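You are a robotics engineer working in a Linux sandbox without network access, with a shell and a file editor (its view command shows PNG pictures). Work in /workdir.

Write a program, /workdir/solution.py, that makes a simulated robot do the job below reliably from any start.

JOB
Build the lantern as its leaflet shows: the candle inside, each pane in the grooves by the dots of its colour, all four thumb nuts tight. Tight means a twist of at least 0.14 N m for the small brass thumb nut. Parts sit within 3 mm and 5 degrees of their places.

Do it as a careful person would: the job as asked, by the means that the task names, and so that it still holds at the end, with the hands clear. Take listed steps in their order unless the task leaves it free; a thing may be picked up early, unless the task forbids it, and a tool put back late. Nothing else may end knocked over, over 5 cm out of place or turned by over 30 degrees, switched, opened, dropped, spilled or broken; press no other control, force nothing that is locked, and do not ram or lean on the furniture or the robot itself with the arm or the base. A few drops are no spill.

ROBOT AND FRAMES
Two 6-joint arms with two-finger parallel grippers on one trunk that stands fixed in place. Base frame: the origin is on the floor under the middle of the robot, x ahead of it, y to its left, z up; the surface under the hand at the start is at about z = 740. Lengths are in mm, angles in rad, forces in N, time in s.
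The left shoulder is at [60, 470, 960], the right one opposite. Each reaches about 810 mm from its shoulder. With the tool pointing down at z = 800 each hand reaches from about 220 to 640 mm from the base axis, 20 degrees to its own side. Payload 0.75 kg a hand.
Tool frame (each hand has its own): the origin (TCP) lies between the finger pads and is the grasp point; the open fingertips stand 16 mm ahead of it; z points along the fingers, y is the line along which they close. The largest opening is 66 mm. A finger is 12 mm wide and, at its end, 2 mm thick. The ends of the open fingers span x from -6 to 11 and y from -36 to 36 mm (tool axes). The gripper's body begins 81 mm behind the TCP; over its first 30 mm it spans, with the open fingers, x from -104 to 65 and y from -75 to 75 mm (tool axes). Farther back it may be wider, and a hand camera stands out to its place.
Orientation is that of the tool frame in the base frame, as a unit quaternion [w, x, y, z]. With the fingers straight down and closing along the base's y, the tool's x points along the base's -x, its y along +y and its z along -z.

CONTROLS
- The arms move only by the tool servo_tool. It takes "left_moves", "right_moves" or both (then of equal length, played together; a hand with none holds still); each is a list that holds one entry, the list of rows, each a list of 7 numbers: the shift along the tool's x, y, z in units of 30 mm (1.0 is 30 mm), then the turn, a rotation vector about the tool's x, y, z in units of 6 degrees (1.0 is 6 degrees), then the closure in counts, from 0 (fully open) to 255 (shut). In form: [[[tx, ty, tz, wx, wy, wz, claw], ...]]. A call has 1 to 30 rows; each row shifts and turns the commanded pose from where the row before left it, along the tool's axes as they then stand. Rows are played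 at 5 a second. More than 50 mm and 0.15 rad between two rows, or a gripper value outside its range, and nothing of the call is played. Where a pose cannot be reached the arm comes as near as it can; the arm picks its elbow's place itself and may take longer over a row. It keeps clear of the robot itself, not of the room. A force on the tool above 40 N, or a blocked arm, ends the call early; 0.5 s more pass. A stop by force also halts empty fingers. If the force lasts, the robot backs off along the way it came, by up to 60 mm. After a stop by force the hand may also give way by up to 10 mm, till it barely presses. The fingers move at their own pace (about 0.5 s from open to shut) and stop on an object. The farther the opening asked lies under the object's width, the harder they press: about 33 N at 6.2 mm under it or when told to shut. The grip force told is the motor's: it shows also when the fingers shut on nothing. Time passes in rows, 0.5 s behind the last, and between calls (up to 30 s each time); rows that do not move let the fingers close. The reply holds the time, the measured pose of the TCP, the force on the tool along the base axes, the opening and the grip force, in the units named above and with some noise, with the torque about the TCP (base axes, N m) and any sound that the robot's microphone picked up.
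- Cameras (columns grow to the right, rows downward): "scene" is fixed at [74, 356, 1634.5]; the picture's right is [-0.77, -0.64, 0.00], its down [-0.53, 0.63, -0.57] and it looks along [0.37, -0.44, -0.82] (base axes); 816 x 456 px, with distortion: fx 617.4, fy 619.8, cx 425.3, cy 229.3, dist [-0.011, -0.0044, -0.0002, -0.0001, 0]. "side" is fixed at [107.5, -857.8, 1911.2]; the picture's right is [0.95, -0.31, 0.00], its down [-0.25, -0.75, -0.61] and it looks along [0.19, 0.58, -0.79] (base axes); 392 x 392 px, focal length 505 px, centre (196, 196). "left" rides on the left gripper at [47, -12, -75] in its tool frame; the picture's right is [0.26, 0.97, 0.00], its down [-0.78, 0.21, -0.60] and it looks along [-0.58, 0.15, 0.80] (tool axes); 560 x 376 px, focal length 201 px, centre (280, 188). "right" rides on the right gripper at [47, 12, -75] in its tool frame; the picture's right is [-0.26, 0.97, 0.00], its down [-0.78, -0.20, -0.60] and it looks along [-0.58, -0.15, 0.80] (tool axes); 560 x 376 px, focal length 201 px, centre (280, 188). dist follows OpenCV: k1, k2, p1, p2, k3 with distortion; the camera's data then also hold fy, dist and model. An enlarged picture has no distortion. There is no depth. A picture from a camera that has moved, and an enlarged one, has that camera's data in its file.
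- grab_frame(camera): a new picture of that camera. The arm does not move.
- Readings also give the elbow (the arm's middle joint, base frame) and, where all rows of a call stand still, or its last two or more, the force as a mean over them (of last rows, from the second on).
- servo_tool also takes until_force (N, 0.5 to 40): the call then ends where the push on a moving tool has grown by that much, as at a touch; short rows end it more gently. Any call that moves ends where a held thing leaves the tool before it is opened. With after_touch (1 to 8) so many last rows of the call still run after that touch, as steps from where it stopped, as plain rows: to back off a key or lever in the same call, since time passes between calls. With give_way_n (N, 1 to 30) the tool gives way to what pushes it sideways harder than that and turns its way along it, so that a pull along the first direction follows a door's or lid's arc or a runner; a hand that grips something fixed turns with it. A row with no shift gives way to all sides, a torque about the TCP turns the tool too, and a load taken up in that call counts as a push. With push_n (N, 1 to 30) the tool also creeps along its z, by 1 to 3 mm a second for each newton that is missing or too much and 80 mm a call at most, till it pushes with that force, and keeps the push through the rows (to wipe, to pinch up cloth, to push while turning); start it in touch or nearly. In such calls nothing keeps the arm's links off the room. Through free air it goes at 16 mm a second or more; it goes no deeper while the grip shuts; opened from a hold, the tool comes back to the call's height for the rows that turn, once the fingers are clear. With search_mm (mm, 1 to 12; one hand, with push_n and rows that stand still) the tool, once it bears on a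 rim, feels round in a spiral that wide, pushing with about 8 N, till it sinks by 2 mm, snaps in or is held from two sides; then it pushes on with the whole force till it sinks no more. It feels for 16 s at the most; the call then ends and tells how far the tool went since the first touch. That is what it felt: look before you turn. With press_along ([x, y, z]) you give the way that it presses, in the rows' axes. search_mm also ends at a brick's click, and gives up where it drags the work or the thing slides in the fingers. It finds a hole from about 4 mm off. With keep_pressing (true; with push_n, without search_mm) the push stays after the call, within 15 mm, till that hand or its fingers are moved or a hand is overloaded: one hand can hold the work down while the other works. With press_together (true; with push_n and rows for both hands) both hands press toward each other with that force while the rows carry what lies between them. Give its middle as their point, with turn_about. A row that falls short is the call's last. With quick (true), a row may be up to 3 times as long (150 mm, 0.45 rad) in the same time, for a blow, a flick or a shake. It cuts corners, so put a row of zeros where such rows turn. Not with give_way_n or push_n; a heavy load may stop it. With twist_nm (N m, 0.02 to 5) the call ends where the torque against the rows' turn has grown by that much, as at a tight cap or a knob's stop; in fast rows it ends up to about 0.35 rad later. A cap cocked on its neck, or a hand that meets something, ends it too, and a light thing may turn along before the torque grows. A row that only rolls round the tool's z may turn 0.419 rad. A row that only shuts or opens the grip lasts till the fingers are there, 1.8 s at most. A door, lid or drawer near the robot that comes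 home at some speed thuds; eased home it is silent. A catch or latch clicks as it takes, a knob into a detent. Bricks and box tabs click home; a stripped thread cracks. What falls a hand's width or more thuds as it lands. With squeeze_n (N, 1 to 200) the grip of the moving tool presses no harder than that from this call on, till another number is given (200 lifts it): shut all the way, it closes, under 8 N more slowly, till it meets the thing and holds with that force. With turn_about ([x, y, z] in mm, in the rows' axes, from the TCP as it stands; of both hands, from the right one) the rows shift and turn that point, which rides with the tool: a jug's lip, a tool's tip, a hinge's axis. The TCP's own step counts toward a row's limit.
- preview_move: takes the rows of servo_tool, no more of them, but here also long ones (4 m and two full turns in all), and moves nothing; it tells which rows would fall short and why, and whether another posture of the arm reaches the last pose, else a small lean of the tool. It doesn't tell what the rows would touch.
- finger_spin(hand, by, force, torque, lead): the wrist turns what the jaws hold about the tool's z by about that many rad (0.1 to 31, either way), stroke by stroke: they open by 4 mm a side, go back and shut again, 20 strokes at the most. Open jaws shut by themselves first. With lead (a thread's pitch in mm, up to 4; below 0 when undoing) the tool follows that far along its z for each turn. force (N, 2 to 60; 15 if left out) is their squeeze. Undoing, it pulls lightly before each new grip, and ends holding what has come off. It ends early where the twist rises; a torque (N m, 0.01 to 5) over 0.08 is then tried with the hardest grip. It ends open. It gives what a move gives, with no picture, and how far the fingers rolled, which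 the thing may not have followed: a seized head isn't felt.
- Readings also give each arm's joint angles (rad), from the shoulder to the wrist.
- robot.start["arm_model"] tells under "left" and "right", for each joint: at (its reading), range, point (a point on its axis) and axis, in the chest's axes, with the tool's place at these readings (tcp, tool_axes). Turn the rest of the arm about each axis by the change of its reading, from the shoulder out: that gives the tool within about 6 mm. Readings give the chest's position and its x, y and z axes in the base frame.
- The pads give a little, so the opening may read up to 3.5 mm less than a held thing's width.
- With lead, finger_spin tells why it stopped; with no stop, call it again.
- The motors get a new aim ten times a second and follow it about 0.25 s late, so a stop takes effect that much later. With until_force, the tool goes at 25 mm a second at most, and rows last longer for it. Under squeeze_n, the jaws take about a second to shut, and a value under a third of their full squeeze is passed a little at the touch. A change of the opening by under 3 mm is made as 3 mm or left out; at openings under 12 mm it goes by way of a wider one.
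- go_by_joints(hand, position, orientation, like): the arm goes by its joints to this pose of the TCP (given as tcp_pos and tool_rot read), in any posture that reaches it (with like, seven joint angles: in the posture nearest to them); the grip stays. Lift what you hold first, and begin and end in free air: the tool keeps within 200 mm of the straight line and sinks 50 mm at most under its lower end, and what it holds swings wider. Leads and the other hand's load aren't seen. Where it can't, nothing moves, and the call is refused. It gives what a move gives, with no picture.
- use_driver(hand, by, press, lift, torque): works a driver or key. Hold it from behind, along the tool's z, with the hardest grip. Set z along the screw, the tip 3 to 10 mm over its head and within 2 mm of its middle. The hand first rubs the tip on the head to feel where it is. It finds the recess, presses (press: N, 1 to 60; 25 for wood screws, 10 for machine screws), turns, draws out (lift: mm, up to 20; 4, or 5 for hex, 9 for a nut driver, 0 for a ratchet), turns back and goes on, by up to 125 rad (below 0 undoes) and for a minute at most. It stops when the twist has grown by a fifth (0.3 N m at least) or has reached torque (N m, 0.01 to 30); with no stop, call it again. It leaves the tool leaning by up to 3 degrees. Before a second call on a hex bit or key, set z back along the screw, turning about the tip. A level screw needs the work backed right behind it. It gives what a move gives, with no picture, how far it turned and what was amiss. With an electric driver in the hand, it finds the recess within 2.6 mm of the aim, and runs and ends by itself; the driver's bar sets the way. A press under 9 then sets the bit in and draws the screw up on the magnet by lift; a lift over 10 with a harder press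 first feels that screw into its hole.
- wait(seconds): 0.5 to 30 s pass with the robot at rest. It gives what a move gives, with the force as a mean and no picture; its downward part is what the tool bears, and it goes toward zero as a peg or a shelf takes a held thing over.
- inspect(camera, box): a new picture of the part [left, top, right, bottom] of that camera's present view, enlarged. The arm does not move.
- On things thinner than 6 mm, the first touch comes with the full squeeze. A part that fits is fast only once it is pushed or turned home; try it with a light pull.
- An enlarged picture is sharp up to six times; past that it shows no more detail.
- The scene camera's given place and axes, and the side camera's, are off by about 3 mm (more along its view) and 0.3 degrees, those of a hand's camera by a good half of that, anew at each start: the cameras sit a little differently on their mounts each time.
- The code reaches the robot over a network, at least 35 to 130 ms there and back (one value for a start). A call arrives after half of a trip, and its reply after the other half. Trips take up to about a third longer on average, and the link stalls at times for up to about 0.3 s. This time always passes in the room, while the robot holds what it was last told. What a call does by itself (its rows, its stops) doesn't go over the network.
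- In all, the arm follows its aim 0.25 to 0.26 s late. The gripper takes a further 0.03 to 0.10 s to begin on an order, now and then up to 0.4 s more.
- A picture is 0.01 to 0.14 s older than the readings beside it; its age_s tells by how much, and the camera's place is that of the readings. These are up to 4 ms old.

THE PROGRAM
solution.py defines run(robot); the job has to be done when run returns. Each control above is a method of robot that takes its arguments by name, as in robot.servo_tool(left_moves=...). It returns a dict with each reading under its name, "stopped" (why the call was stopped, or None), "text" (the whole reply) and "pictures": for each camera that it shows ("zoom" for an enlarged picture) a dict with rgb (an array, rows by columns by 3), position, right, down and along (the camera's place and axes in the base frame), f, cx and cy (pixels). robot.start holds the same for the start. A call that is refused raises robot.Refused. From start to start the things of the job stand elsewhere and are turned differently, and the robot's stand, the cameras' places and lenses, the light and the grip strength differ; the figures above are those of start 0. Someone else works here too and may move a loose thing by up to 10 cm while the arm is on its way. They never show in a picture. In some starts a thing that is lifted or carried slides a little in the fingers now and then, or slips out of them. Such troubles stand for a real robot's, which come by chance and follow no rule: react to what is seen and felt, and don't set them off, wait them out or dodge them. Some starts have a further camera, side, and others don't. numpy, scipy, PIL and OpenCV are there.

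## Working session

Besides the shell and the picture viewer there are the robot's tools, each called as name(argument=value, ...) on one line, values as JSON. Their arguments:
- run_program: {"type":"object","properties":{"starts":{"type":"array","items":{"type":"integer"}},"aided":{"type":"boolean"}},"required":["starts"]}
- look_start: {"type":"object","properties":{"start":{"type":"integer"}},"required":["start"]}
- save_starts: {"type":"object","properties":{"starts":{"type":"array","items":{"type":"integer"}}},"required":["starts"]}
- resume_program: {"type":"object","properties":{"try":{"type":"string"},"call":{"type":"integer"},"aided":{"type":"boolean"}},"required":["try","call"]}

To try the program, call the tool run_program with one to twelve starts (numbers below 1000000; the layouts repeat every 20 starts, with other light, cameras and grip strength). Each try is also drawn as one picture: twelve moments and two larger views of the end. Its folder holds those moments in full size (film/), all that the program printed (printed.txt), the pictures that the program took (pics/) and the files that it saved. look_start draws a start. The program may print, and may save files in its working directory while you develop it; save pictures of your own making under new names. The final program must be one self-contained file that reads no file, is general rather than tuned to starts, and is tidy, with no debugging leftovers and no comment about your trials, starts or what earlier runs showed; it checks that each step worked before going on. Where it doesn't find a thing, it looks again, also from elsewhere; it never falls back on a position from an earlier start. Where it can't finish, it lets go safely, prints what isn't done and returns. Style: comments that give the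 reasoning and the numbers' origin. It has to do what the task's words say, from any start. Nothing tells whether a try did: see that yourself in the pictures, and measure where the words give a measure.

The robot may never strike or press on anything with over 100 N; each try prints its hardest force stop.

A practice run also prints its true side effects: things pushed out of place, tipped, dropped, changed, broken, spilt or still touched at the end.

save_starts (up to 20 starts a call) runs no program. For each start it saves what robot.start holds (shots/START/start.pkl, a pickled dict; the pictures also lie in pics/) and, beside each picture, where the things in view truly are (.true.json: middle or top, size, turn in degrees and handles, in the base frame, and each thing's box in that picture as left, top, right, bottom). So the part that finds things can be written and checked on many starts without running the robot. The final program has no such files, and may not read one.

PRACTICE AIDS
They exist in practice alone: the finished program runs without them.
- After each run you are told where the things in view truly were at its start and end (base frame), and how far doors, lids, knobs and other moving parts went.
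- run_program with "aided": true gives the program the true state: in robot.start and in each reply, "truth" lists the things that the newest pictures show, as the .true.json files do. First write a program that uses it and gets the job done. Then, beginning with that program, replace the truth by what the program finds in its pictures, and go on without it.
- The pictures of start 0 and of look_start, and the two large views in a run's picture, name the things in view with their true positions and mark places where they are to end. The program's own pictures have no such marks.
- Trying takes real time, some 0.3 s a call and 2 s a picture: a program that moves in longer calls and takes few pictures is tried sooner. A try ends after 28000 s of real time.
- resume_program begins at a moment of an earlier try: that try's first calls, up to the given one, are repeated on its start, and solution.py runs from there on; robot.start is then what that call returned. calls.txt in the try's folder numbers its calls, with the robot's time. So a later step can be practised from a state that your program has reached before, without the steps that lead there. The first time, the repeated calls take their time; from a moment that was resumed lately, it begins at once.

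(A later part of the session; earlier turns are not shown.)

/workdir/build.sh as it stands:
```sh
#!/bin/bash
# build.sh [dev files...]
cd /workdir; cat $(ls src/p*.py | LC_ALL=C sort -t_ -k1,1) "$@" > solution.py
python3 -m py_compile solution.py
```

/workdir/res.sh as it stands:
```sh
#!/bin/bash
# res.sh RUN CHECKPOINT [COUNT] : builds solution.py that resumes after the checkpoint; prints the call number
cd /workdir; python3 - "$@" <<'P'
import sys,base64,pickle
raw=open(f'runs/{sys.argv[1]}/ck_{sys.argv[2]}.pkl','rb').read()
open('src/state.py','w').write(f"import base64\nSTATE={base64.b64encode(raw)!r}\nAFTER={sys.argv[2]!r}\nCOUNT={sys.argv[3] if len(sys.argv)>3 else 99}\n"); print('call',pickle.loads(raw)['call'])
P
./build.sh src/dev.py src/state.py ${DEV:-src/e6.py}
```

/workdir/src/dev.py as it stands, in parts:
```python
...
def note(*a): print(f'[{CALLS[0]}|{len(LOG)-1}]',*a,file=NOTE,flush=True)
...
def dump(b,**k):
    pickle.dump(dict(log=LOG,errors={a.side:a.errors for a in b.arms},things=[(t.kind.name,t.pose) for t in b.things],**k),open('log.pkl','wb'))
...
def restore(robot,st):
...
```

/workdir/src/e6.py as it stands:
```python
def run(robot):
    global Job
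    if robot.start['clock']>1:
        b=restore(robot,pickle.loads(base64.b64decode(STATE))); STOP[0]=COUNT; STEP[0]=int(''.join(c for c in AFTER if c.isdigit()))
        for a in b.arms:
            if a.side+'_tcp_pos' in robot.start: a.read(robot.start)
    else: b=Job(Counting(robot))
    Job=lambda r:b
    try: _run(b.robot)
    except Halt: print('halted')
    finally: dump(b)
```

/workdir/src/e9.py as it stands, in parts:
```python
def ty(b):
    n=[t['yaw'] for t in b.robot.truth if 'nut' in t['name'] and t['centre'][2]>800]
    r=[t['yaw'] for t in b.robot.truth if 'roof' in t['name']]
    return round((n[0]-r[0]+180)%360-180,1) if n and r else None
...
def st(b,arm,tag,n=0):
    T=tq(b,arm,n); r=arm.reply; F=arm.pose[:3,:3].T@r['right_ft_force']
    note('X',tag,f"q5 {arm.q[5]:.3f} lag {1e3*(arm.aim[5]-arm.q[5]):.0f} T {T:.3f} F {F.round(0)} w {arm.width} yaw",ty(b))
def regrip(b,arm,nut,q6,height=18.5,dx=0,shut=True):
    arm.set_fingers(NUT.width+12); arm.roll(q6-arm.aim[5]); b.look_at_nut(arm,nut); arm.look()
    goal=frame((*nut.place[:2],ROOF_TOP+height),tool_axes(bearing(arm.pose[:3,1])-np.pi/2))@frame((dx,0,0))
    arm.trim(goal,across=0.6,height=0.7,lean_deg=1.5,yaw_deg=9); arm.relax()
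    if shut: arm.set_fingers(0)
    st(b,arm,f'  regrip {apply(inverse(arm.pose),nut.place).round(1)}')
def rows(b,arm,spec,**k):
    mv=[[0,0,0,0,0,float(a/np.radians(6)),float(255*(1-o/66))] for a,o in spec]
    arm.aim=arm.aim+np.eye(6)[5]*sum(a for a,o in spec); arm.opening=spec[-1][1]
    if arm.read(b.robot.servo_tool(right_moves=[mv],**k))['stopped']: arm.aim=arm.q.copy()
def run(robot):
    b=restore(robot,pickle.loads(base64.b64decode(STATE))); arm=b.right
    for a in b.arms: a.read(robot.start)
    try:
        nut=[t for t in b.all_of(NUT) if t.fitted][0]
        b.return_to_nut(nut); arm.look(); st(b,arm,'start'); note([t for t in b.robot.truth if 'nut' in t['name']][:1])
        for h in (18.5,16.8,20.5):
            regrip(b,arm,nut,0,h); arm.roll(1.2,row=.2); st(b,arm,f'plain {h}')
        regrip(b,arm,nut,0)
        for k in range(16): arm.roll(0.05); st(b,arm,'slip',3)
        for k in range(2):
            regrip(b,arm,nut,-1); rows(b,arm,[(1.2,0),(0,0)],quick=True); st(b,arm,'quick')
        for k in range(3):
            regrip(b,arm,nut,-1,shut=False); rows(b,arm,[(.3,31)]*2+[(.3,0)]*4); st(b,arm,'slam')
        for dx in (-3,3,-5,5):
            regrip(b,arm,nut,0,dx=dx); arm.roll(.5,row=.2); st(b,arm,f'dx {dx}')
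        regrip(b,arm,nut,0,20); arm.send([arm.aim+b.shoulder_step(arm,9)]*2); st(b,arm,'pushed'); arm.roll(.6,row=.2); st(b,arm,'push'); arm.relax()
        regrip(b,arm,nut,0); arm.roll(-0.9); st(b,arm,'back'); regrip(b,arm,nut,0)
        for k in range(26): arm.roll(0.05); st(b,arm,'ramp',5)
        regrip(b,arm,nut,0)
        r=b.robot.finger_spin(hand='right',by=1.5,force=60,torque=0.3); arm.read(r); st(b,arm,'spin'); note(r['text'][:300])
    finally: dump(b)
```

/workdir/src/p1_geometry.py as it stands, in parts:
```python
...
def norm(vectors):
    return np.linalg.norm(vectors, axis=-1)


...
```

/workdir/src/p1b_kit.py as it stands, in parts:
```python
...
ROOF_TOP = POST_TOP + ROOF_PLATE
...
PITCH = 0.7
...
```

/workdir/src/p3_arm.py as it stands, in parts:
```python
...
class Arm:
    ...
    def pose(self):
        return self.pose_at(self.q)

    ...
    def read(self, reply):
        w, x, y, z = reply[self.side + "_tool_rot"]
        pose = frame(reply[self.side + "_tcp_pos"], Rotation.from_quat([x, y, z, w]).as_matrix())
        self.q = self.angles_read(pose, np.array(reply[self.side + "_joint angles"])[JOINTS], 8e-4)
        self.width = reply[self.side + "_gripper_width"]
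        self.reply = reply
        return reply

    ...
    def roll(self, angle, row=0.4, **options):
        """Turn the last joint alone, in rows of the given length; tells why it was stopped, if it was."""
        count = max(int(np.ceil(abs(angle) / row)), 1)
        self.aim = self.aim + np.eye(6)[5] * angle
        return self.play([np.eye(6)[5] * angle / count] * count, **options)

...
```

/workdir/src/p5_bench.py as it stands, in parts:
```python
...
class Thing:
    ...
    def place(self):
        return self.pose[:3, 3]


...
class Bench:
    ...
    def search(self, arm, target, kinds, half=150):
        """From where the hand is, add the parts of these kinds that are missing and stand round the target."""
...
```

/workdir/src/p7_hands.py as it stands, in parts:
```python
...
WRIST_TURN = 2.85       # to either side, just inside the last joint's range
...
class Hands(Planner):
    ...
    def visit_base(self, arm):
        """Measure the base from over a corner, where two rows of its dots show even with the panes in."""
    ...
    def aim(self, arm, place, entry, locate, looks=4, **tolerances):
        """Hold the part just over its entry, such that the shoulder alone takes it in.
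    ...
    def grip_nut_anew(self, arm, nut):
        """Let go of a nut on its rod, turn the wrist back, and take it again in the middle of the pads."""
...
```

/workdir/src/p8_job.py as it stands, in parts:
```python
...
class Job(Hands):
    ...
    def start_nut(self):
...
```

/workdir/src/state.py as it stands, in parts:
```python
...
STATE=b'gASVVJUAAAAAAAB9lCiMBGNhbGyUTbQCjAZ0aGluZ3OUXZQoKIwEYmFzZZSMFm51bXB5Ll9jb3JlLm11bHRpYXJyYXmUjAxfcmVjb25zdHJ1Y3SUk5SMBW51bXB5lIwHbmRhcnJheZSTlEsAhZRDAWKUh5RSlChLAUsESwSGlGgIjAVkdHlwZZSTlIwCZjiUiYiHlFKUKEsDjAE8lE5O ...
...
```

```bash
cd /workdir && grep -E ' X |\[\{' runs/028_start52/note.txt | cut -c1-330; sed -i 's/rows(b,arm,\[(1.2,0),(0,0)\],quick=True)/rows(b,arm,[(.44,0)]*3+[(0,0)],quick=True)/; s/for h in (18.5,16.8,20.5)/for h in (18.5,)/; s/for k in range(16): arm.roll(0.05)/for k in range(0): arm.roll(0.05)/' src/e9.py; DEV=src/e9.py ./res.sh 027_start52 17nut
```

```text
[701|2] X start q5 -2.837 lag 0 T 0.013 F [18. -6. -8.] w 18.7 yaw 0.0
[701|2] [{'name': 'small brass thumb nut', 'centre': [422.0, -71.0, 884.0], 'size': [20.0, 20.0, 16.0], 'yaw': -56.0, 'tilt': 0, 'foot_top_z': [876.0, 892.0]}]
[708|4] X   regrip [ 0.5 -0.6 18.3] q5 0.016 lag 2 T 0.013 F [-7.  1. -4.] w 18.7 yaw 1.0
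[709|4] X plain 18.5 q5 1.206 lag 12 T 0.111 F [ 6. -2. -1.] w 14.0 yaw 0.0
[729|6] X   regrip [ 0.8  0.  17.4] q5 -0.011 lag 2 T 0.004 F [ 8. -0. -1.] w 18.7 yaw 0.0
[730|6] X plain 16.8 q5 1.167 lag 23 T 0.167 F [ 3. -7.  0.] w 18.7 yaw 0.0
[742|8] X   regrip [ 0.3  0.3 20.1] q5 0.001 lag 1 T 0.021 F [-0.  0. -0.] w 18.7 yaw 0.0
[743|8] X plain 20.5 q5 1.184 lag 18 T 0.150 F [-1.  4. -1.] w 18.7 yaw -1.0
[763|10] X   regrip [ 0.5  0.7 18.5] q5 0.003 lag -2 T 0.002 F [-0. -1. -0.] w 18.7 yaw -1.0
[767|10] X slip q5 0.045 lag 6 T 0.090 F [-0. -1.  0.] w 18.7 yaw -1.0
[771|10] X slip q5 0.098 lag 3 T 0.074 F [-8.  1. -3.] w 18.7 yaw -1.0
[775|10] X slip q5 0.149 lag 2 T 0.042 F [10. -3.  1.] w 18.4 yaw -1.0
[779|10] X slip q5 0.193 lag 8 T 0.084 F [-7.  2. -3.] w 18.7 yaw -1.0
[783|10] X slip q5 0.245 lag 7 T 0.102 F [-4.  1. -1.] w 18.7 yaw -1.0
[787|10] X slip q5 0.291 lag 10 T 0.116 F [-2. -0.  0.] w 18.7 yaw -2.0
[791|10] X slip q5 0.345 lag 6 T 0.126 F [-1. -0. -0.] w 18.7 yaw -2.0
[795|10] X slip q5 0.387 lag 14 T 0.149 F [ 4. -1.  0.] w 18.7 yaw -2.0
[799|10] X slip q5 0.448 lag 4 T 0.110 F [ 7. -5.  1.] w 18.7 yaw -3.0
[803|10] X slip q5 0.496 lag 5 T 0.083 F [-12.   7.  -5.] w 18.7 yaw -3.0
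[807|10] X slip q5 0.544 lag 8 T 0.120 F [ 4. -2. -0.] w 18.7 yaw -3.0
[811|10] X slip q5 0.594 lag 8 T 0.050 F [ 8. -7. -0.] w 19.1 yaw -3.0
[815|10] X slip q5 0.642 lag 9 T 0.070 F [ 8. -5.  0.] w 19.1 yaw -3.0
[819|10] X slip q5 0.693 lag 8 T 0.106 F [-0. -1.  1.] w 19.1 yaw -3.0
[823|10] X slip q5 0.742 lag 10 T 0.116 F [-2.  1. -0.] w 19.1 yaw -3.0
[827|10] X slip q5 0.791 lag 10 T 0.104 F [  9. -11.  -1.] w 18.7 yaw -4.0
[847|12] X   regrip [-0.2  0.6 18.9] q5 -1.002 lag 0 T -0.038 F [ 2.  1. -1.] w 18.7 yaw -3.0
call 692
```

resume_program(try="027_start52", call=692, aided=true)

```text
start 52: the program ran to its end; ended at 1383 s after 395 calls; force stops 0; side effects: none; picture: runs/029_start52/film.png
truly, at the start (base frame, mm): weighted lantern base middle [462.0, -113.0, 812.0], turned 84.0 degrees; grooved post middle [500.0, -266.0, 800.0], turned -92.0 degrees; grooved post middle [498.0, -318.0, 800.0], turned -92.0 degrees; grooved post middle [496.0, -370.0, 800.0], turned -92.0 degrees; grooved post middle [494.0, -422.0, 800.0], turned -92.0 degrees; red pane middle [414.0, 187.0, 798.0], turned -7.0 degrees; yellow pane middle [420.0, 236.0, 798.0], turned -7.0 degrees; blue pane middle [401.0, 87.0, 798.0], turned -7.0 degrees; green pane middle [407.0, 137.0, 798.0], turned -7.0 degrees; battery candle middle [326.0, -45.0, 761.0], turned -59.0 degrees; lantern roof middle [368.0, -395.0, 759.0], turned -93.0 degrees; small brass thumb nut middle [340.0, -147.0, 748.0], turned 99.0 degrees; small brass thumb nut middle [277.0, -218.0, 748.0], turned 121.0 degrees; small brass thumb nut middle [393.0, -223.0, 748.0], turned 81.0 degrees; small brass thumb nut middle [313.0, -280.0, 748.0], turned -44.0 degrees; pane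 holder middle [410.0, 162.0, 753.0], turned -97.0 degrees
truly, at the end (base frame, mm): weighted lantern base middle [412.0, -130.0, 812.0], turned 119.0 degrees; grooved post middle [394.0, -194.0, 812.0], turned -63.0 degrees; grooved post middle [348.0, -112.0, 812.0], turned -148.0 degrees; grooved post middle [476.0, -148.0, 812.0], turned -151.0 degrees; grooved post middle [430.0, -66.0, 812.0], turned -148.0 degrees; red pane middle [453.0, -107.0, 814.0], turned -61.0 degrees; yellow pane middle [389.0, -89.0, 814.0], turned 29.0 degrees; blue pane middle [372.0, -153.0, 814.0], turned 120.0 degrees; green pane middle [435.0, -171.0, 814.0], turned 30.0 degrees; lantern roof middle [412.0, -129.0, 885.0], turned -61.0 degrees; small brass thumb nut middle [430.0, -66.0, 884.0], turned -71.0 degrees; small brass thumb nut middle [277.0, -218.0, 748.0], turned 121.0 degrees; small brass thumb nut middle [442.0, -305.0, 748.0], turned 99.0 degrees; small brass thumb nut middle [313.0, -280.0, 748.0], turned -44.0 degrees; leaflet middle [646.0, -90.0, 873.0], turned -90.0 degrees; pane holder middle [410.0, 162.0, 753.0], turned -97.0 degrees
```

```bash
cd /workdir && grep -E ' X |finger' runs/029_start52/note.txt | cut -c1-200 | sed 's/^\[[0-9|]*\] X//'
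```

```text
 start q5 -2.842 lag 1 T 0.081 F [ 1. -0. -0.] w 18.7 yaw 0.0
   regrip [ 0.1  0.5 18.1] q5 0.001 lag 5 T -0.008 F [ 2. -0. -1.] w 18.7 yaw 0.0
 plain 18.5 q5 1.192 lag 14 T 0.143 F [ 1.  3. -1.] w 18.7 yaw 0.0
   regrip [ 1.   0.3 18.4] q5 0.011 lag 3 T 0.002 F [1. 1. 1.] w 18.7 yaw 0.0
   regrip [ 0.1  0.5 18.6] q5 -0.993 lag 2 T 0.035 F [1. 2. 0.] w 19.1 yaw 1.0
 quick q5 0.316 lag 13 T 0.206 F [14. -5. -1.] w 18.7 yaw 0.0
   regrip [ 0.7  0.5 18.4] q5 -0.997 lag 4 T 0.013 F [-5. -8. -3.] w 19.1 yaw 0.0
 quick q5 0.310 lag 16 T 0.159 F [12. -6. -0.] w 18.7 yaw -1.0
   regrip [ 0.8  1.1 16.6] q5 -0.993 lag -1 T -0.020 F [-5. -5. -0.] w 31.7 yaw -1.0
 slam q5 0.784 lag 22 T 0.148 F [-1. -2. -0.] w 19.1 yaw -2.0
   regrip [ 1.   0.9 18.2] q5 -0.998 lag -1 T 0.020 F [-4. -7. -1.] w 32.0 yaw -2.0
 slam q5 0.784 lag 16 T 0.159 F [ 0. -5. -0.] w 18.7 yaw -3.0
   regrip [-0.1  0.1 18.8] q5 -0.998 lag 1 T -0.019 F [-0.  0. -0.] w 32.0 yaw -3.0
 slam q5 0.784 lag 19 T 0.132 F [-5. -1. -2.] w 19.1 yaw -4.0
   regrip [ 3.   0.2 19.2] q5 0.000 lag -1 T 0.014 F [ 1. -0. -0.] w 18.7 yaw -4.0
 dx -3 q5 0.487 lag 13 T 0.135 F [11. -8. -0.] w 18.7 yaw -4.0
   regrip [-2.2 -0.2 18.1] q5 0.010 lag -4 T 0.033 F [13. -1.  0.] w 18.7 yaw -4.0
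 dx 3 q5 0.498 lag 7 T 0.116 F [-7.  6. -5.] w 16.6 yaw -4.0
   regrip [ 4.8 -0.1 18.9] q5 0.003 lag -2 T 0.014 F [ 0. -1.  0.] w 18.7 yaw -4.0
 dx -5 q5 0.491 lag 11 T 0.134 F [-3. -0.  1.] w 18.7 yaw -4.0
   regrip [-5.7  0.6 17.2] q5 0.015 lag -0 T 0.062 F [-15.   0.  -5.] w 18.0 yaw -4.0
 dx 5 q5 0.492 lag 23 T 0.274 F [-8.  5. -4.] w 15.5 yaw -6.0
   regrip [ 0.3  0.4 19.6] q5 -0.000 lag -1 T 0.023 F [ 7.  1. -0.] w 19.1 yaw -6.0
 pushed q5 -0.001 lag -0 T -0.019 F [18. -0.  0.] w 19.1 yaw -6.0
 push q5 0.584 lag 15 T 0.154 F [ 3. -2. -5.] w 18.7 yaw -6.0
   regrip [-0.6  0.5 18. ] q5 0.008 lag -2 T 0.017 F [-14.  -0.  -5.] w 19.1 yaw -6.0
 back q5 -0.869 lag -25 T -0.149 F [-1. -3. -2.] w 18.7 yaw -6.0
   regrip [-0.   0.2 18.6] q5 -0.002 lag -1 T 0.024 F [ 3. -0.  0.] w 19.1 yaw -6.0
 ramp q5 0.042 lag 5 T 0.100 F [-0. -1.  1.] w 18.7 yaw -6.0
 ramp q5 0.096 lag 2 T 0.106 F [-2. -1. -1.] w 18.7 yaw -6.0
 ramp q5 0.145 lag 2 T 0.069 F [-3.  0. -2.] w 18.7 yaw -6.0
 ramp q5 0.196 lag 1 T 0.053 F [-3.  1. -1.] w 18.7 yaw -6.0
 ramp q5 0.248 lag -1 T 0.034 F [-3.  0. -2.] w 18.7 yaw -6.0
 ramp q5 0.294 lag 3 T 0.083 F [-4.  1. -2.] w 18.7 yaw -6.0
 ramp q5 0.342 lag 6 T 0.106 F [-2.  0. -0.] w 18.7 yaw -7.0
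 ramp q5 0.390 lag 8 T 0.122 F [ 2. -2. -0.] w 18.7 yaw -7.0
 ramp q5 0.439 lag 8 T 0.130 F [-1.  0. -1.] w 18.4 yaw -7.0
 ramp q5 0.494 lag 3 T 0.104 F [-1.  0. -0.] w 18.7 yaw -8.0
 ramp q5 0.541 lag 6 T 0.113 F [-3.  0. -0.] w 18.7 yaw -8.0
 ramp q5 0.586 lag 11 T 0.101 F [ 2. -1. -1.] w 18.7 yaw -8.0
 ramp q5 0.644 lag 3 T 0.091 F [-3.  2. -2.] w 18.7 yaw -8.0
 ramp q5 0.693 lag 4 T 0.077 F [-3.  2. -1.] w 19.1 yaw -8.0
 ramp q5 0.739 lag 9 T 0.112 F [-3.  3. -1.] w 19.1 yaw -8.0
 ramp q5 0.796 lag 2 T 0.111 F [-2.  1. -1.] w 19.1 yaw -9.0
 ramp q5 0.843 lag 4 T 0.107 F [-2.  2. -1.] w 19.1 yaw -9.0
 ramp q5 0.893 lag 5 T 0.103 F [ 1. -2. -0.] w 18.7 yaw -9.0
 ramp q5 0.939 lag 9 T 0.093 F [-1.  1.  0.] w 18.7 yaw -9.0
 ramp q5 0.995 lag 3 T 0.078 F [ 0. -1.  1.] w 18.7 yaw -9.0
 ramp q5 1.043 lag 4 T 0.073 F [ 1. -1.  0.] w 18.7 yaw -9.0
 ramp q5 1.090 lag 7 T 0.060 F [ 0. -1. -0.] w 18.7 yaw -9.0
 ramp q5 1.137 lag 11 T 0.104 F [-1.  2. -0.] w 18.7 yaw -9.0
 ramp q5 1.190 lag 8 T 0.136 F [ 1. -1. -0.] w 18.7 yaw -10.0
 ramp q5 1.237 lag 11 T 0.151 F [-1.  1.  1.] w 18.7 yaw -10.0
 ramp q5 1.290 lag 7 T 0.146 F [-1.  1.  0.] w 18.4 yaw -10.0
   regrip [-0.5 -0.1 18.9] q5 0.007 lag 1 T 0.031 F [19. -1.  1.] w 19.1 yaw -10.0
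[1087|32] !! finger_spin ['fingers rolled: 1.501', 'strokes: 2']
 spin q5 1.507 lag -1500 T -0.018 F [ 0. -2. -0.] w 31.0 yaw -10.0
```

```bash
cd /workdir; ls runs | grep 026; grep -E ' X (stroke|slow|back)' runs/026_*/note.txt | head -40 | sed 's/^\[[0-9|]*\] X//; s/F \[.*g //; s/tcp \[[^]]*\]//' | cut -c1-110
```

```text
026_start46
 stroke 3.6 False q5 2.831 lag 19 Tz 0.06 21.8  ([136.0], [163.0])
 stroke 9.3 False q5 2.834 lag 16 Tz 0.04 22.2  ([170.0], [163.0])
 stroke 15.0 False q5 2.838 lag 12 Tz -0.00 21.9  ([-155.0], [163.0])
 stroke 20.7 False q5 2.839 lag 11 Tz 0.07 21.9  ([-121.0], [163.0])
 stroke 26.4 False q5 2.841 lag 9 Tz 0.07 21.5  ([-86.0], [164.0])
 stroke 32.1 False q5 2.840 lag 10 Tz 0.03 22.6  ([-52.0], [164.0])
 stroke 37.7 False q5 2.827 lag 23 Tz 0.14 22.2  ([-17.0], [164.0])
 stroke 37.9 True q5 -2.734 lag 0 Tz -0.17 21.6  ([-20.0], [164.0])
 back q5 -0.928 lag 6 Tz -0.08 21.9  ([13.0], [164.0])
 slow q5 -0.008 lag 28 Tz 0.06 22.4  ([11.0], [164.0])
 slow q5 0.052 lag 27 Tz 0.09 22.2  ([8.0], [164.0])
 slow q5 0.111 lag 29 Tz 0.04 21.8  ([4.0], [164.0])
 slow q5 0.177 lag 23 Tz 0.08 22.2  ([1.0], [164.0])
 slow q5 0.230 lag 30 Tz 0.08 22.1  ([-3.0], [164.0])
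 slow q5 0.290 lag 30 Tz 0.10 21.6  ([-6.0], [164.0])
 slow q5 0.349 lag 31 Tz 0.13 21.4  ([-9.0], [164.0])
 slow q5 0.410 lag 30 Tz 0.14 21.8  ([-13.0], [164.0])
 slow q5 0.472 lag 28 Tz 0.15 22.6  ([-16.0], [164.0])
 slow q5 0.529 lag 31 Tz 0.21 21.8  ([-19.0], [164.0])
 slow q5 0.589 lag 31 Tz 0.18 21.8  ([-22.0], [164.0])
 slow q5 0.652 lag 28 Tz 0.17 22.1  ([-22.0], [164.0])
 slow q5 0.711 lag 28 Tz 0.20 22.3  ([-22.0], [164.0])
 slow q5 0.771 lag 29 Tz 0.15 22.0  ([-23.0], [164.0])
 slow q5 0.836 lag 24 Tz 0.13 21.7  ([-23.0], [164.0])
 slow q5 0.888 lag 32 Tz 0.11 22.6  ([-23.0], [164.0])
 slow q5 0.953 lag 27 Tz 0.21 21.8  ([-23.0], [164.0])
 slow q5 1.005 lag 35 Tz 0.18 21.4  ([-23.0], [164.0])
 slow q5 1.072 lag 28 Tz 0.15 22.1  ([-23.0], [164.0])
 slow q5 1.132 lag 28 Tz 0.10 21.8  ([-23.0], [164.0])
 slow q5 1.191 lag 29 Tz 0.12 21.7  ([-23.0], [164.0])
 slow q5 1.251 lag 29 Tz 0.11 22.0  ([-23.0], [164.0])
 back q5 -0.791 lag 2 Tz -0.09 21.9  ([2.0], [164.0])
 back q5 -0.807 lag 4 Tz -0.05 21.7  ([3.0], [164.0])
 back q5 -0.792 lag 2 Tz -0.09 22.0  ([2.0], [164.0])
 back q5 -0.791 lag 7 Tz -0.11 22.0  ([2.0], [164.0])
 back q5 -2.789 lag -3 Tz -0.15 22.2  ([-24.0], [164.0])
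 back q5 -2.790 lag -2 Tz -0.19 22.0  ([-24.0], [164.0])
 back q5 -2.796 lag -3 Tz -0.13 21.5  ([-19.0], [163.0])
 back q5 -2.792 lag 0 Tz -0.13 22.1  ([-17.0], [163.0])
 back q5 0.687 lag 3 Tz -0.07 22.4  ([7.0], [163.0])
```

```bash
cd /workdir && python3 - <<'E'
s=open('src/e9.py').read()
s=s[:s.index('def run(robot)')].replace("n=[t['yaw'] for t in b.robot.truth if 'nut' in t['name'] and t['centre'][2]>800]","n=[t['yaw'] for t in b.robot.truth if 'nut' in t['name'] and t['centre'][2]>800 and norm(np.array(t['centre'][:2])-b.right.pose[:2,3])<40]")
s+='''def run(robot):
    b=restore(robot,pickle.loads(base64.b64decode(STATE))); arm=b.right
    for a in b.arms: a.read(robot.start)
    try:
        b.visit_base(arm); nut=b.start_nut(); total=0
        for k in range(12):
            q0=arm.q[5]; stop=arm.roll(WRIST_TURN-arm.aim[5],twist_nm=0.05); total+=arm.q[5]-q0
            st(b,arm,f'stroke {total:.1f} {bool(stop)}')
            nut.pose[2,3]=max(nut.place[2]-PITCH*(arm.q[5]-q0)/6.28,ROOF_TOP)
            b.grip_nut_anew(arm,nut)
            if stop and total>30: break
        regrip(b,arm,nut,0); arm.roll(-0.8); st(b,arm,'back'); regrip(b,arm,nut,0)
        for k in range(18): arm.roll(0.06); st(b,arm,'ramp',1)
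        for k in range(3):
            regrip(b,arm,nut,0); arm.roll(.55,row=.11); st(b,arm,'plain')
        for k in range(4):
            regrip(b,arm,nut,-2.8,shut=False); rows(b,arm,([(.2,29)]*2+[(.2,0)]*3)*5); st(b,arm,'slam5')
        for k in range(3):
            regrip(b,arm,nut,-2.8,shut=False); rows(b,arm,([(.0,40)]*3+[(.3,0)]*4)*4); st(b,arm,'wide4')
        for k in range(2):
            regrip(b,arm,nut,-2.8); rows(b,arm,[(.04,0)]*30); st(b,arm,'slow30')
    finally: dump(b)
'''
open('src/e9.py','w').write(s)
E
DEV=src/e9.py ./res.sh 027_start52 17nut
```

```text
call 692
```

resume_program(try="027_start52", call=692, aided=true)

```text
start 52: the program crashed; ended at 1023 s after 29 calls; force stops 0; side effects: none; picture: runs/030_start52/film.png
truly, at the start (base frame, mm): weighted lantern base middle [462.0, -113.0, 812.0], turned 84.0 degrees; grooved post middle [500.0, -266.0, 800.0], turned -92.0 degrees; grooved post middle [498.0, -318.0, 800.0], turned -92.0 degrees; grooved post middle [496.0, -370.0, 800.0], turned -92.0 degrees; grooved post middle [494.0, -422.0, 800.0], turned -92.0 degrees; red pane middle [414.0, 187.0, 798.0], turned -7.0 degrees; yellow pane middle [420.0, 236.0, 798.0], turned -7.0 degrees; blue pane middle [401.0, 87.0, 798.0], turned -7.0 degrees; green pane middle [407.0, 137.0, 798.0], turned -7.0 degrees; battery candle middle [326.0, -45.0, 761.0], turned -59.0 degrees; lantern roof middle [368.0, -395.0, 759.0], turned -93.0 degrees; small brass thumb nut middle [340.0, -147.0, 748.0], turned 99.0 degrees; small brass thumb nut middle [277.0, -218.0, 748.0], turned 121.0 degrees; small brass thumb nut middle [393.0, -223.0, 748.0], turned 81.0 degrees; small brass thumb nut middle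 [313.0, -280.0, 748.0], turned -44.0 degrees; pane holder middle [410.0, 162.0, 753.0], turned -97.0 degrees
truly, at the end (base frame, mm): weighted lantern base middle [439.0, -148.0, 812.0], turned 135.0 degrees; grooved post middle [439.0, -215.0, 812.0], turned -46.0 degrees; grooved post middle [372.0, -148.0, 812.0], turned -132.0 degrees; grooved post middle [505.0, -148.0, 812.0], turned -135.0 degrees; grooved post middle [438.0, -82.0, 812.0], turned -133.0 degrees; red pane middle [472.0, -115.0, 814.0], turned -45.0 degrees; yellow pane middle [406.0, -115.0, 814.0], turned 45.0 degrees; blue pane middle [407.0, -182.0, 814.0], turned 135.0 degrees; green pane middle [473.0, -181.0, 814.0], turned 46.0 degrees; lantern roof middle [438.0, -148.0, 885.0], turned -45.0 degrees; small brass thumb nut middle [439.0, -81.0, 884.0], turned -44.0 degrees; small brass thumb nut middle [277.0, -218.0, 748.0], turned 121.0 degrees; small brass thumb nut middle [442.0, -305.0, 748.0], turned 99.0 degrees; small brass thumb nut middle [505.0, -148.0, 888.0], turned 119.0 degrees; leaflet middle [646.0, -90.0, 873.0], turned -90.0 degrees; post holder middle [497.0, -344.0, 753.0], turned -92.0 degrees
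Traceback (most recent call last):
  File "solution.py", line 2326, in run
    b.grip_nut_anew(arm,nut)
    ~~~~~~~~~~~~~~~^^^^^^^^^
  File "solution.py", line 2252, in g
    r=f(self,*a,**k); note(name,show(self,r,*a,**k)); return r
  File "solution.py", line 1885, in grip_nut_anew
    raise Trouble("the nut doesn't show on its rod")
<run_path>.Trouble: the nut doesn't show on its rod
```

```bash
cd /workdir && grep -E ' X |!!' runs/030_start52/note.txt | cut -c1-140 | sed 's/^\[[0-9|]*\] X//; s/F \[[^]]*\]//'
```

```text
[718|7] !! servo_tool ['stopped in row 11 (right hand): the held thing left the tool; the commanded pose is now the measured one']
 stroke 3.7 True q5 2.435 lag 0 T -0.009  w 0.0 yaw -76.0
```

```bash
cd /workdir && cut -c1-170 runs/030_start52/note.txt | tail -22; for s in 48 59; do echo; grep -B9 -A8 'rolled off' runs/027_start$s/note.txt | cut -c1-150; done
```

```text
[694|0] look_at_roof [ 414.1 -132.7  761.7    0.2    0.   124.2] [20]
[695|1] look_at_base [ 414.3 -132.9  761.9   -0.4   -0.1  124.3] [69, 9, 3, 3]
[698|2] look_again nut [ 319.5 -277.1] moved 0.8 [0.74]
[698|2] trim [ 0.2  1.1 -0.   0.5 -0.6  1. ] -> [ 0.2  1.1 -0.   0.5 -0.6  1. ] 0 True
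[699|2] trim [ 0.6  0.7 -0.8  0.2 -0.4  0.4] -> [ 0.6  0.7 -0.8  0.2 -0.4  0.4] 0 True
[702|3] look_at_load nut at [-1.8 -0.4 14.5] foot [-1.8 -0.4 20. ] lean [ 0.5 -0. ] w 18.7 [0.86]
[704|4] look_at_roof [ 413.7 -133.2  761.8   -0.     0.4  124.3] [14, 0, 0, 0]
[705|5] look_at_load nut at [-1.6 -0.4 14.4] foot [-1.6 -0.4 19.9] lean [ 0.5 -0. ] w 18.7 [0.78, 0.78, 0.78]
[709|5] trim [ 0.3  0.5 -7.2  0.4 -0.5  0.3] -> [-0.3 -0.  -0.2  0.2 -0.2  0.5] 4 True
[710|6] look_at_roof [ 413.6 -131.7  761.2    0.3   -0.2  124.3] [12, 0, 0, 0]
[711|7] look_at_load nut at [-1.  -0.3 13.6] foot [-1.1 -0.3 19.1] lean [ 0.5 -0. ] w 18.7 [0.81]
[714|7] trim [ 0.2  0.2 -1.9  0.7 -0.1  0.5] -> [ 0.3  0.4  0.3  0.7 -0.   0.3] 3 True
[714|7] height_over 13.8 off [ 0.4 -0.2 13.8 -0.5 -0.  -0.3] F [-5.0, -5.5, -4.2]
[715|7] height_over 7.1 off [ 0.  -0.5  7.1 -0.4  0.6 -0.3] F [-6.1, -5.4, 3.6]
[716|7] roll -0.90 q -1.27 T -0.104 False
[716|7] height_over 4.9 off [-2.6 -5.7  4.9  0.1  1.2 49.6] F [-2.0, -4.8, 3.0]
[718|7] !! servo_tool ['stopped in row 11 (right hand): the held thing left the tool; the commanded pose is now the measured one']
[718|7] roll 4.12 q 2.43 T -0.009 True
[718|7] X stroke 3.7 True q5 2.435 lag 0 T -0.009 F [ 2. -1.  2.] w 0.0 yaw -76.0
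[720|7] roll -5.28 q -2.83 T -0.016 False

[778|206] look_at_roof [ 400.2 -133.9  761.4    0.1    0.1  -94.8] [16, 0, 0, 0]
[779|207] look_at_load nut at [-2.5 -0.3 16.7] foot [-2.5 -0.3 22.2] lean [0.2 0. ] w 18.7 [0.7, 0.73, 0.69]
[779|207] trim [ 0.1 -0.  -0.2  0.3 -0.3  1.1] -> [ 0.1 -0.  -0.2  0.3 -0.3  1.1] 0 True
[779|207] height_over 14.2 off [ 0.9 -0.1 14.2 -0.  -0.3 -1.1] F [5.8, 8.9, -3.1]
[780|207] height_over 5.6 off [ 0.3 -0.4  5.6  0.1  0.5 -1.1] F [-2.9, -6.1, 5.5]
[781|207] roll -0.90 q -1.03 T -0.191 False
[781|207] height_over 3.1 off [-1.7 -1.4  3.1  0.6  1.  49. ] F [-3.3, -6.7, 6.0]
[783|207] !! servo_tool ['stopped in row 5 (right hand): the held thing left the tool; the commanded pose is now the measured one']
[783|207] roll 3.88 q 0.78 T -0.055 True
[783|207] TROUBLE 17nut Trouble('the fingers have rolled off the nut') advance set_nut run_down
[789|208] look_at_roof [ 401.9 -129.7  761.8    0.     0.   -98.9] [18]
[790|209] look_at_base [ 402.1 -129.5  762.1   -0.    -0.   -99. ] [62, 22, 18, 18]
[792|210] look_at_roof [ 402.  -129.4  762.    -0.     0.   -99. ] [16, 0, 0, 0]
[793|211] look_at_base [ 402.  -129.5  762.4   -0.     0.   -98.9] [63, 29, 0, 0]
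[798|212] roll -2.83 q -2.84 T -0.044 False
[801|213] trim [-0.3 -0.2 -3.  -0.  -0.1  0.1] -> [-0.   0.2 -0.4 -0.2  0.1  0.1] 1 True
[803|213] grip_nut_anew [362.1 -76.1 878.4] in hand [-0.2 -0.8 16.1] w 18.7 [0.64]
[804|213] roll 5.69 q 2.85 T 0.013 False

[761|203] look_at_roof [379.  -98.5 761.7  -0.3   0.1 -53.7] [14, 0, 0, 0]
[762|204] look_at_load nut at [-1.6 -0.5 13.3] foot [-1.6 -0.5 18.8] lean [ 0.5 -0. ] w 18.6 [0.72, 0.68, 0.74]
[762|204] trim [-0.  -0.2  0.5 -0.   0.   0.3] -> [-0.  -0.2  0.5 -0.   0.   0.3] 0 True
[762|204] height_over 13.5 off [ 1.  -0.1 13.6 -0.2 -0.7 -0.3] F [10.2, 8.5, 1.0]
[763|204] height_over 6.8 off [-0.5  0.1  6.8  0.   0.1 -0.4] F [-6.4, -5.6, 6.4]
[764|204] roll -0.90 q -1.19 T -0.055 False
[764|204] height_over 3.9 off [-3.  -4.8  3.9  0.6  0.5 49.9] F [-5.8, -9.7, 2.4]
[766|204] !! servo_tool ['stopped in row 7 (right hand): the held thing left the tool; the commanded pose is now the measured one']
[766|204] roll 4.04 q 1.26 T -0.034 True
[766|204] TROUBLE 18nut Trouble('the fingers have rolled off the nut') advance set_nut run_down
[772|205] look_at_roof [ 386.7 -100.5  762.    -0.     0.2  -52.5] [0, 0, 0, 0]
[773|206] look_at_base [ 387.  -100.6  762.2   -0.    -0.2  -52.5] [66, 6, 0, 0]
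[775|207] look_at_roof [ 386.7 -100.3  761.9   -0.     0.1  -52.6] [20]
[776|208] look_at_base [ 386.9 -100.3  762.2    0.    -0.2  -52.5] [69, 9, 0, 0]
[781|209] roll -2.83 q -2.84 T 0.027 False
[784|210] grip_nut_anew [ 451.8 -109.   878.8] in hand [ 0.9 -0.4 16.6] w 18.6 [0.69]
[785|210] roll 5.69 q 2.84 T 0.059 False
[787|210] roll -5.70 q -2.84 T -0.019 False
```

```bash
cd /workdir && python3 - <<'E'
import re,glob,numpy as np
for f in sorted(glob.glob('runs/027_*/note.txt')):
    L=open(f).read().split('\n'); i0=next((i for i,l in enumerate(L) if re.search(r'checkpoint \d+roof',l)),None)
    if i0 is None: continue
    L=L[i0:]
    for i,l in enumerate(L):
        m=re.search(r'height_over (\S+) off \[(.*?)\]',l)
        if m and float(m.group(1))>10 and 'trim' in L[i-1]:
            z=re.search(r'foot \[(.*?)\]',L[i-2]).group(1).split(); out=f"{f[14:16]} foot {z[0]:>4} {z[2]} from {m.group(1)}"
            for l2 in L[i+1:i+12]:
                m2=re.search(r'height_over (\S+) off \[(.*?)\] F \[(.*?)\]',l2)
                if m2: o=m2.group(2).split(); s=f" h {m2.group(1)} ({o[0]},{o[1]}) Fz{m2.group(3).split(', ')[2]}"; out+=s*(not out.endswith(s))
                m2=re.search(r'roll (\S+) q \S+ T (\S+) (\w)',l2)
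                if m2 and float(m2.group(1))>-3: out+=f" R{float(m2.group(1)):.1f}:{m2.group(2)}{'!'*(m2.group(3)=='T')}"
                m2=re.search(r'grip_nut_anew \[(.*?)\]',l2)
                if m2: out+=f' -> {float(m2.group(1).split()[2])-876:.1f}'; break
                if 'look_at' in l2 or 'TROUBLE' in l2: out+=' XX'; break
            print(out)
E
```

```text
48 foot -1.5 20.6 from 13.8 h 3.5 (0.3,-1.2) Fz1.9 R4.0:0.032 -> 3.5
48 foot -2.5 22.2 from 14.2 h 5.6 (0.3,-0.4) Fz5.5 R-0.9:-0.191 h 3.1 (-1.7,-1.4) Fz6.0 R3.9:-0.055! XX
48 foot  0.2 21. from 13.4 h 6.4 (0.2,-0.9) Fz4.8 R-0.9:-0.150 h 2.9 (-0.4,-1.4) Fz2.0 R3.4:0.061 -> 3.5
48 foot -0.9 19.3 from 12.8 h 3.7 (0.1,0.1) Fz9.3 R4.6:0.002 -> 3.5
49 foot -1.2 20.6 from 13.5 h 6.1 (0.2,-0.4) Fz1.6 R-0.9:-0.021 h 5.5 (1.6,-0.3) Fz3.2 R0.9:-0.016 XX
49 foot -1.5 20.7 from 14.0 h 5.4 (1.6,0.3) Fz1.5 R2.3:-0.007 -> 4.0
49 foot  -1. 19.5 from 14.8 h 5.3 (0.9,-0.9) Fz4.5 R3.2:0.022 -> 4.4
49 foot  -1. 18.8 from 14.6 h 5.7 (0.6,-0.5) Fz4.3 R-0.9:-0.130 h 3.2 (-2.3,-2.3) Fz2.9 R4.6:-0.005 -> 3.8
49 foot -0.8 20. from 14.3 h 3.2 (0.9,-0.3) Fz3.1 R1.6:0.021 -> 3.8
50 foot -1.4 19.6 from 13.9 h 5.3 (0.7,-0.6) Fz0.0 R4.0:0.000 -> 3.9
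50 foot -0.8 19.5 from 13.2 h 6.9 (-0.2,0.2) Fz5.1 R-0.9:-0.030 h 6.4 (0.8,0.) Fz5.5 R0.9:0.038 XX
50 foot -0.9 19.7 from 14.6 h 7.2 (-0.5,1.1) Fz2.5 R-0.9:-0.000 h 7.2 (-0.1,1.7) Fz3.8 R0.9:0.027 XX
50 foot -0.7 19.4 from 14.1 h 5.9 (0.8,-1.) Fz6.1 R-0.9:-0.140 h 3.0 (-0.9,-2.9) Fz6.9 R3.9:0.020 -> 3.4
50 foot -0.9 19.1 from 14.4 h 3.3 (0.9,-0.6) Fz9.4 R2.5:0.067 -> 3.9
50 foot -1.9 19.2 from 13.7 h 4.1 (-0.,-1.3) Fz7.6 R4.7:0.032 -> 3.2
51 foot -2.1 20.8 from 14.8 h 6.6 (-0.3,-0.3) Fz3.9 R-0.9:-0.001 h 6.7 (-0.5,0.1) Fz4.7 R0.9:0.035 XX
51 foot -2.2 21. from 12.6 h 6.4 (-0.1,0.4) Fz7.6 R-0.9:-0.034 h 6.3 (-0.9,0.6) Fz7.3 R0.9:-0.009 XX
51 foot -2.2 20.9 from 14.6 h 6.1 (-0.6,-1.1) Fz2.2 R-0.9:-0.029 h 5.8 (-0.3,-0.3) Fz0.9 R0.9:0.003 XX
51 foot  -2. 20.7 from 13.4 h 5.4 (1.4,-0.3) Fz3.8 R3.7:0.017 -> 3.6
51 foot -1.4 20.1 from 13.8 h 7.3 (-1.3,0.4) Fz3.9 R-0.9:0.007 h 7.1 (-0.9,0.7) Fz4.7 R0.9:0.015 XX
51 foot -1.5 20.1 from 15.0 h 6.4 (-0.,0.7) Fz3.9 R-0.9:-0.070 h 5.7 (0.7,0.4) Fz0.4 R0.9:-0.012 XX
51 foot -0.5 20.6 from 13.0 h 3.5 (0.4,-0.6) Fz2.9 R2.6:0.047 -> 3.8
51 foot -1.7 18.9 from 14.9 h 4.1 (0.6,-0.4) Fz3.4 R2.2:0.008 -> 3.6
51 foot -1.1 20.4 from 13.3 h 7.2 (-0.3,1.8) Fz8.4 R-0.9:0.055 h 7.3 (-1.5,2.1) Fz10.0 R0.9:-0.030 XX
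51 foot  -1. 20.1 from 13.7 h 7.0 (0.4,0.4) Fz7.7 R-0.9:-0.022 h 6.5 (0.,0.9) Fz7.3 R0.9:-0.029 XX
51 foot -0.9 20. from 13.0 h 4.0 (-0.1,-0.8) Fz6.6 R4.1:0.050 -> 3.8
52 foot -0.3 18. from 12.7 h 7.5 (0.5,-1.1) Fz4.1 R-0.9:-0.158 h 4.5 (0.,-1.) Fz1.0 R3.2:0.014 -> 3.8
52 foot -1.6 19.9 from 15.0 h 4.4 (0.2,-1.7) Fz5.5 R3.2:0.011 -> 3.7
52 foot  0.1 18.7 from 13.9 h 3.7 (-0.5,-0.5) Fz4.1 R3.7:0.025 -> 3.4
52 foot -1.1 19.8 from 14.1 h 4.6 (0.2,-1.) Fz3.5 R1.6:0.065 -> 3.8
53 foot  0.1 19.7 from 13.2 h 5.9 (0.4,-0.4) Fz6.5 R-0.9:-0.170 h 2.6 (0.4,0.1) Fz4.6 R3.0:0.009 -> 3.5
53 foot -0.8 19.1 from 15.1 h 6.6 (-0.2,-0.4) Fz4.3 R-0.9:-0.226 h 3.3 (0.1,-1.) Fz7.2 R4.0:0.012 -> 3.9
53 foot -0.8 18.8 from 14.6 h 6.0 (-0.,-0.3) Fz5.4 R-0.9:-0.262 h 3.5 (0.8,1.1) Fz3.7 R4.5:0.018 -> 3.7
53 foot -1.7 19.2 from 14.6 h 4.0 (0.2,-1.2) Fz3.3 R1.5:0.031 -> 3.7
55 foot  0.6 19.3 from 12.9 h 4.6 (0.2,-1.2) Fz0.6 R4.0:0.008 -> 4.0
55 foot -0.7 20.7 from 13.4 h 6.1 (-0.,-0.3) Fz3.9 R-0.9:0.017 h 5.8 (0.6,-0.1) Fz4.5 R0.9:-0.023 XX
55 foot -0.6 20.6 from 14.8 h 5.6 (0.8,0.) Fz4.7 R-0.9:-0.321 h 3.2 (-0.8,-1.9) Fz1.7 R3.9:0.016 -> 3.8
55 foot -0.2 20. from 14.8 h 6.9 (0.5,0.6) Fz4.6 R-0.9:-0.182 h 4.1 (-0.2,-4.7) Fz8.0 R3.5:0.029 -> 4.0
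57 foot -0.7 19.8 from 13.5 h 6.2 (-0.8,-0.2) Fz3.9 R-0.9:0.002 h 5.6 (0.3,0.3) Fz4.8 R0.9:-0.012 XX
57 foot -0.9 20.4 from 13.2 h 5.8 (0.1,1.9) Fz7.3 R-0.9:-0.031 h 5.9 (-0.4,2.6) Fz3.9 R0.9:0.015 XX
57 foot -0.7 20. from 13.7 h 5.8 (0.3,-1.1) Fz3.8 R-0.9:-0.032 h 5.5 (0.8,-0.1) Fz0.8 R4.8:0.011 -> 4.2
57 foot -1.6 18.9 from 15.0 h 6.7 (-1.,-0.4) Fz5.0 R-0.9:-0.062 h 7.0 (-0.8,-0.6) Fz8.0 R0.9:0.046 XX
57 foot -1.5 18.6 from 15.0 h 6.7 (-0.3,0.4) Fz8.4 R-0.9:-0.088 h 3.4 (1.1,0.6) Fz5.0 R3.9:0.032 -> 3.5
57 foot -1.6 18.6 from 13.0 h 5.8 (0.3,0.1) Fz6.2 R-0.9:-0.132 h 2.8 (-0.7,-2.3) Fz6.2 R3.4:-0.015 -> 4.1
57 foot -2.8 19.4 from 12.9 h 6.2 (0.6,-0.1) Fz6.7 R-0.9:-0.076 h 3.8 (-1.1,0.7) Fz4.8 R5.4:-0.025 -> 3.3
59 foot -0.6 19.4 from 15.2 h 4.1 (0.3,-0.5) Fz3.9 R2.2:0.042 -> 4.5
59 foot -1.6 18.8 from 13.5 h 6.8 (-0.5,0.1) Fz6.4 R-0.9:-0.055 h 3.9 (-3.,-4.8) Fz2.4 R4.0:-0.034! XX
59 foot -0.9 20.4 from 13.2 h 5.5 (0.5,-0.) Fz6.3 R-0.9:-0.177 h 2.3 (-1.4,-0.4) Fz3.1 R4.6:-0.026 -> 3.3
59 foot  -1. 19. from 14.0 h 6.0 (0.8,-0.2) Fz11.5 R-0.9:-0.112 h 2.1 (0.6,-0.6) Fz3.1 R2.5:-0.004 -> 3.5
```

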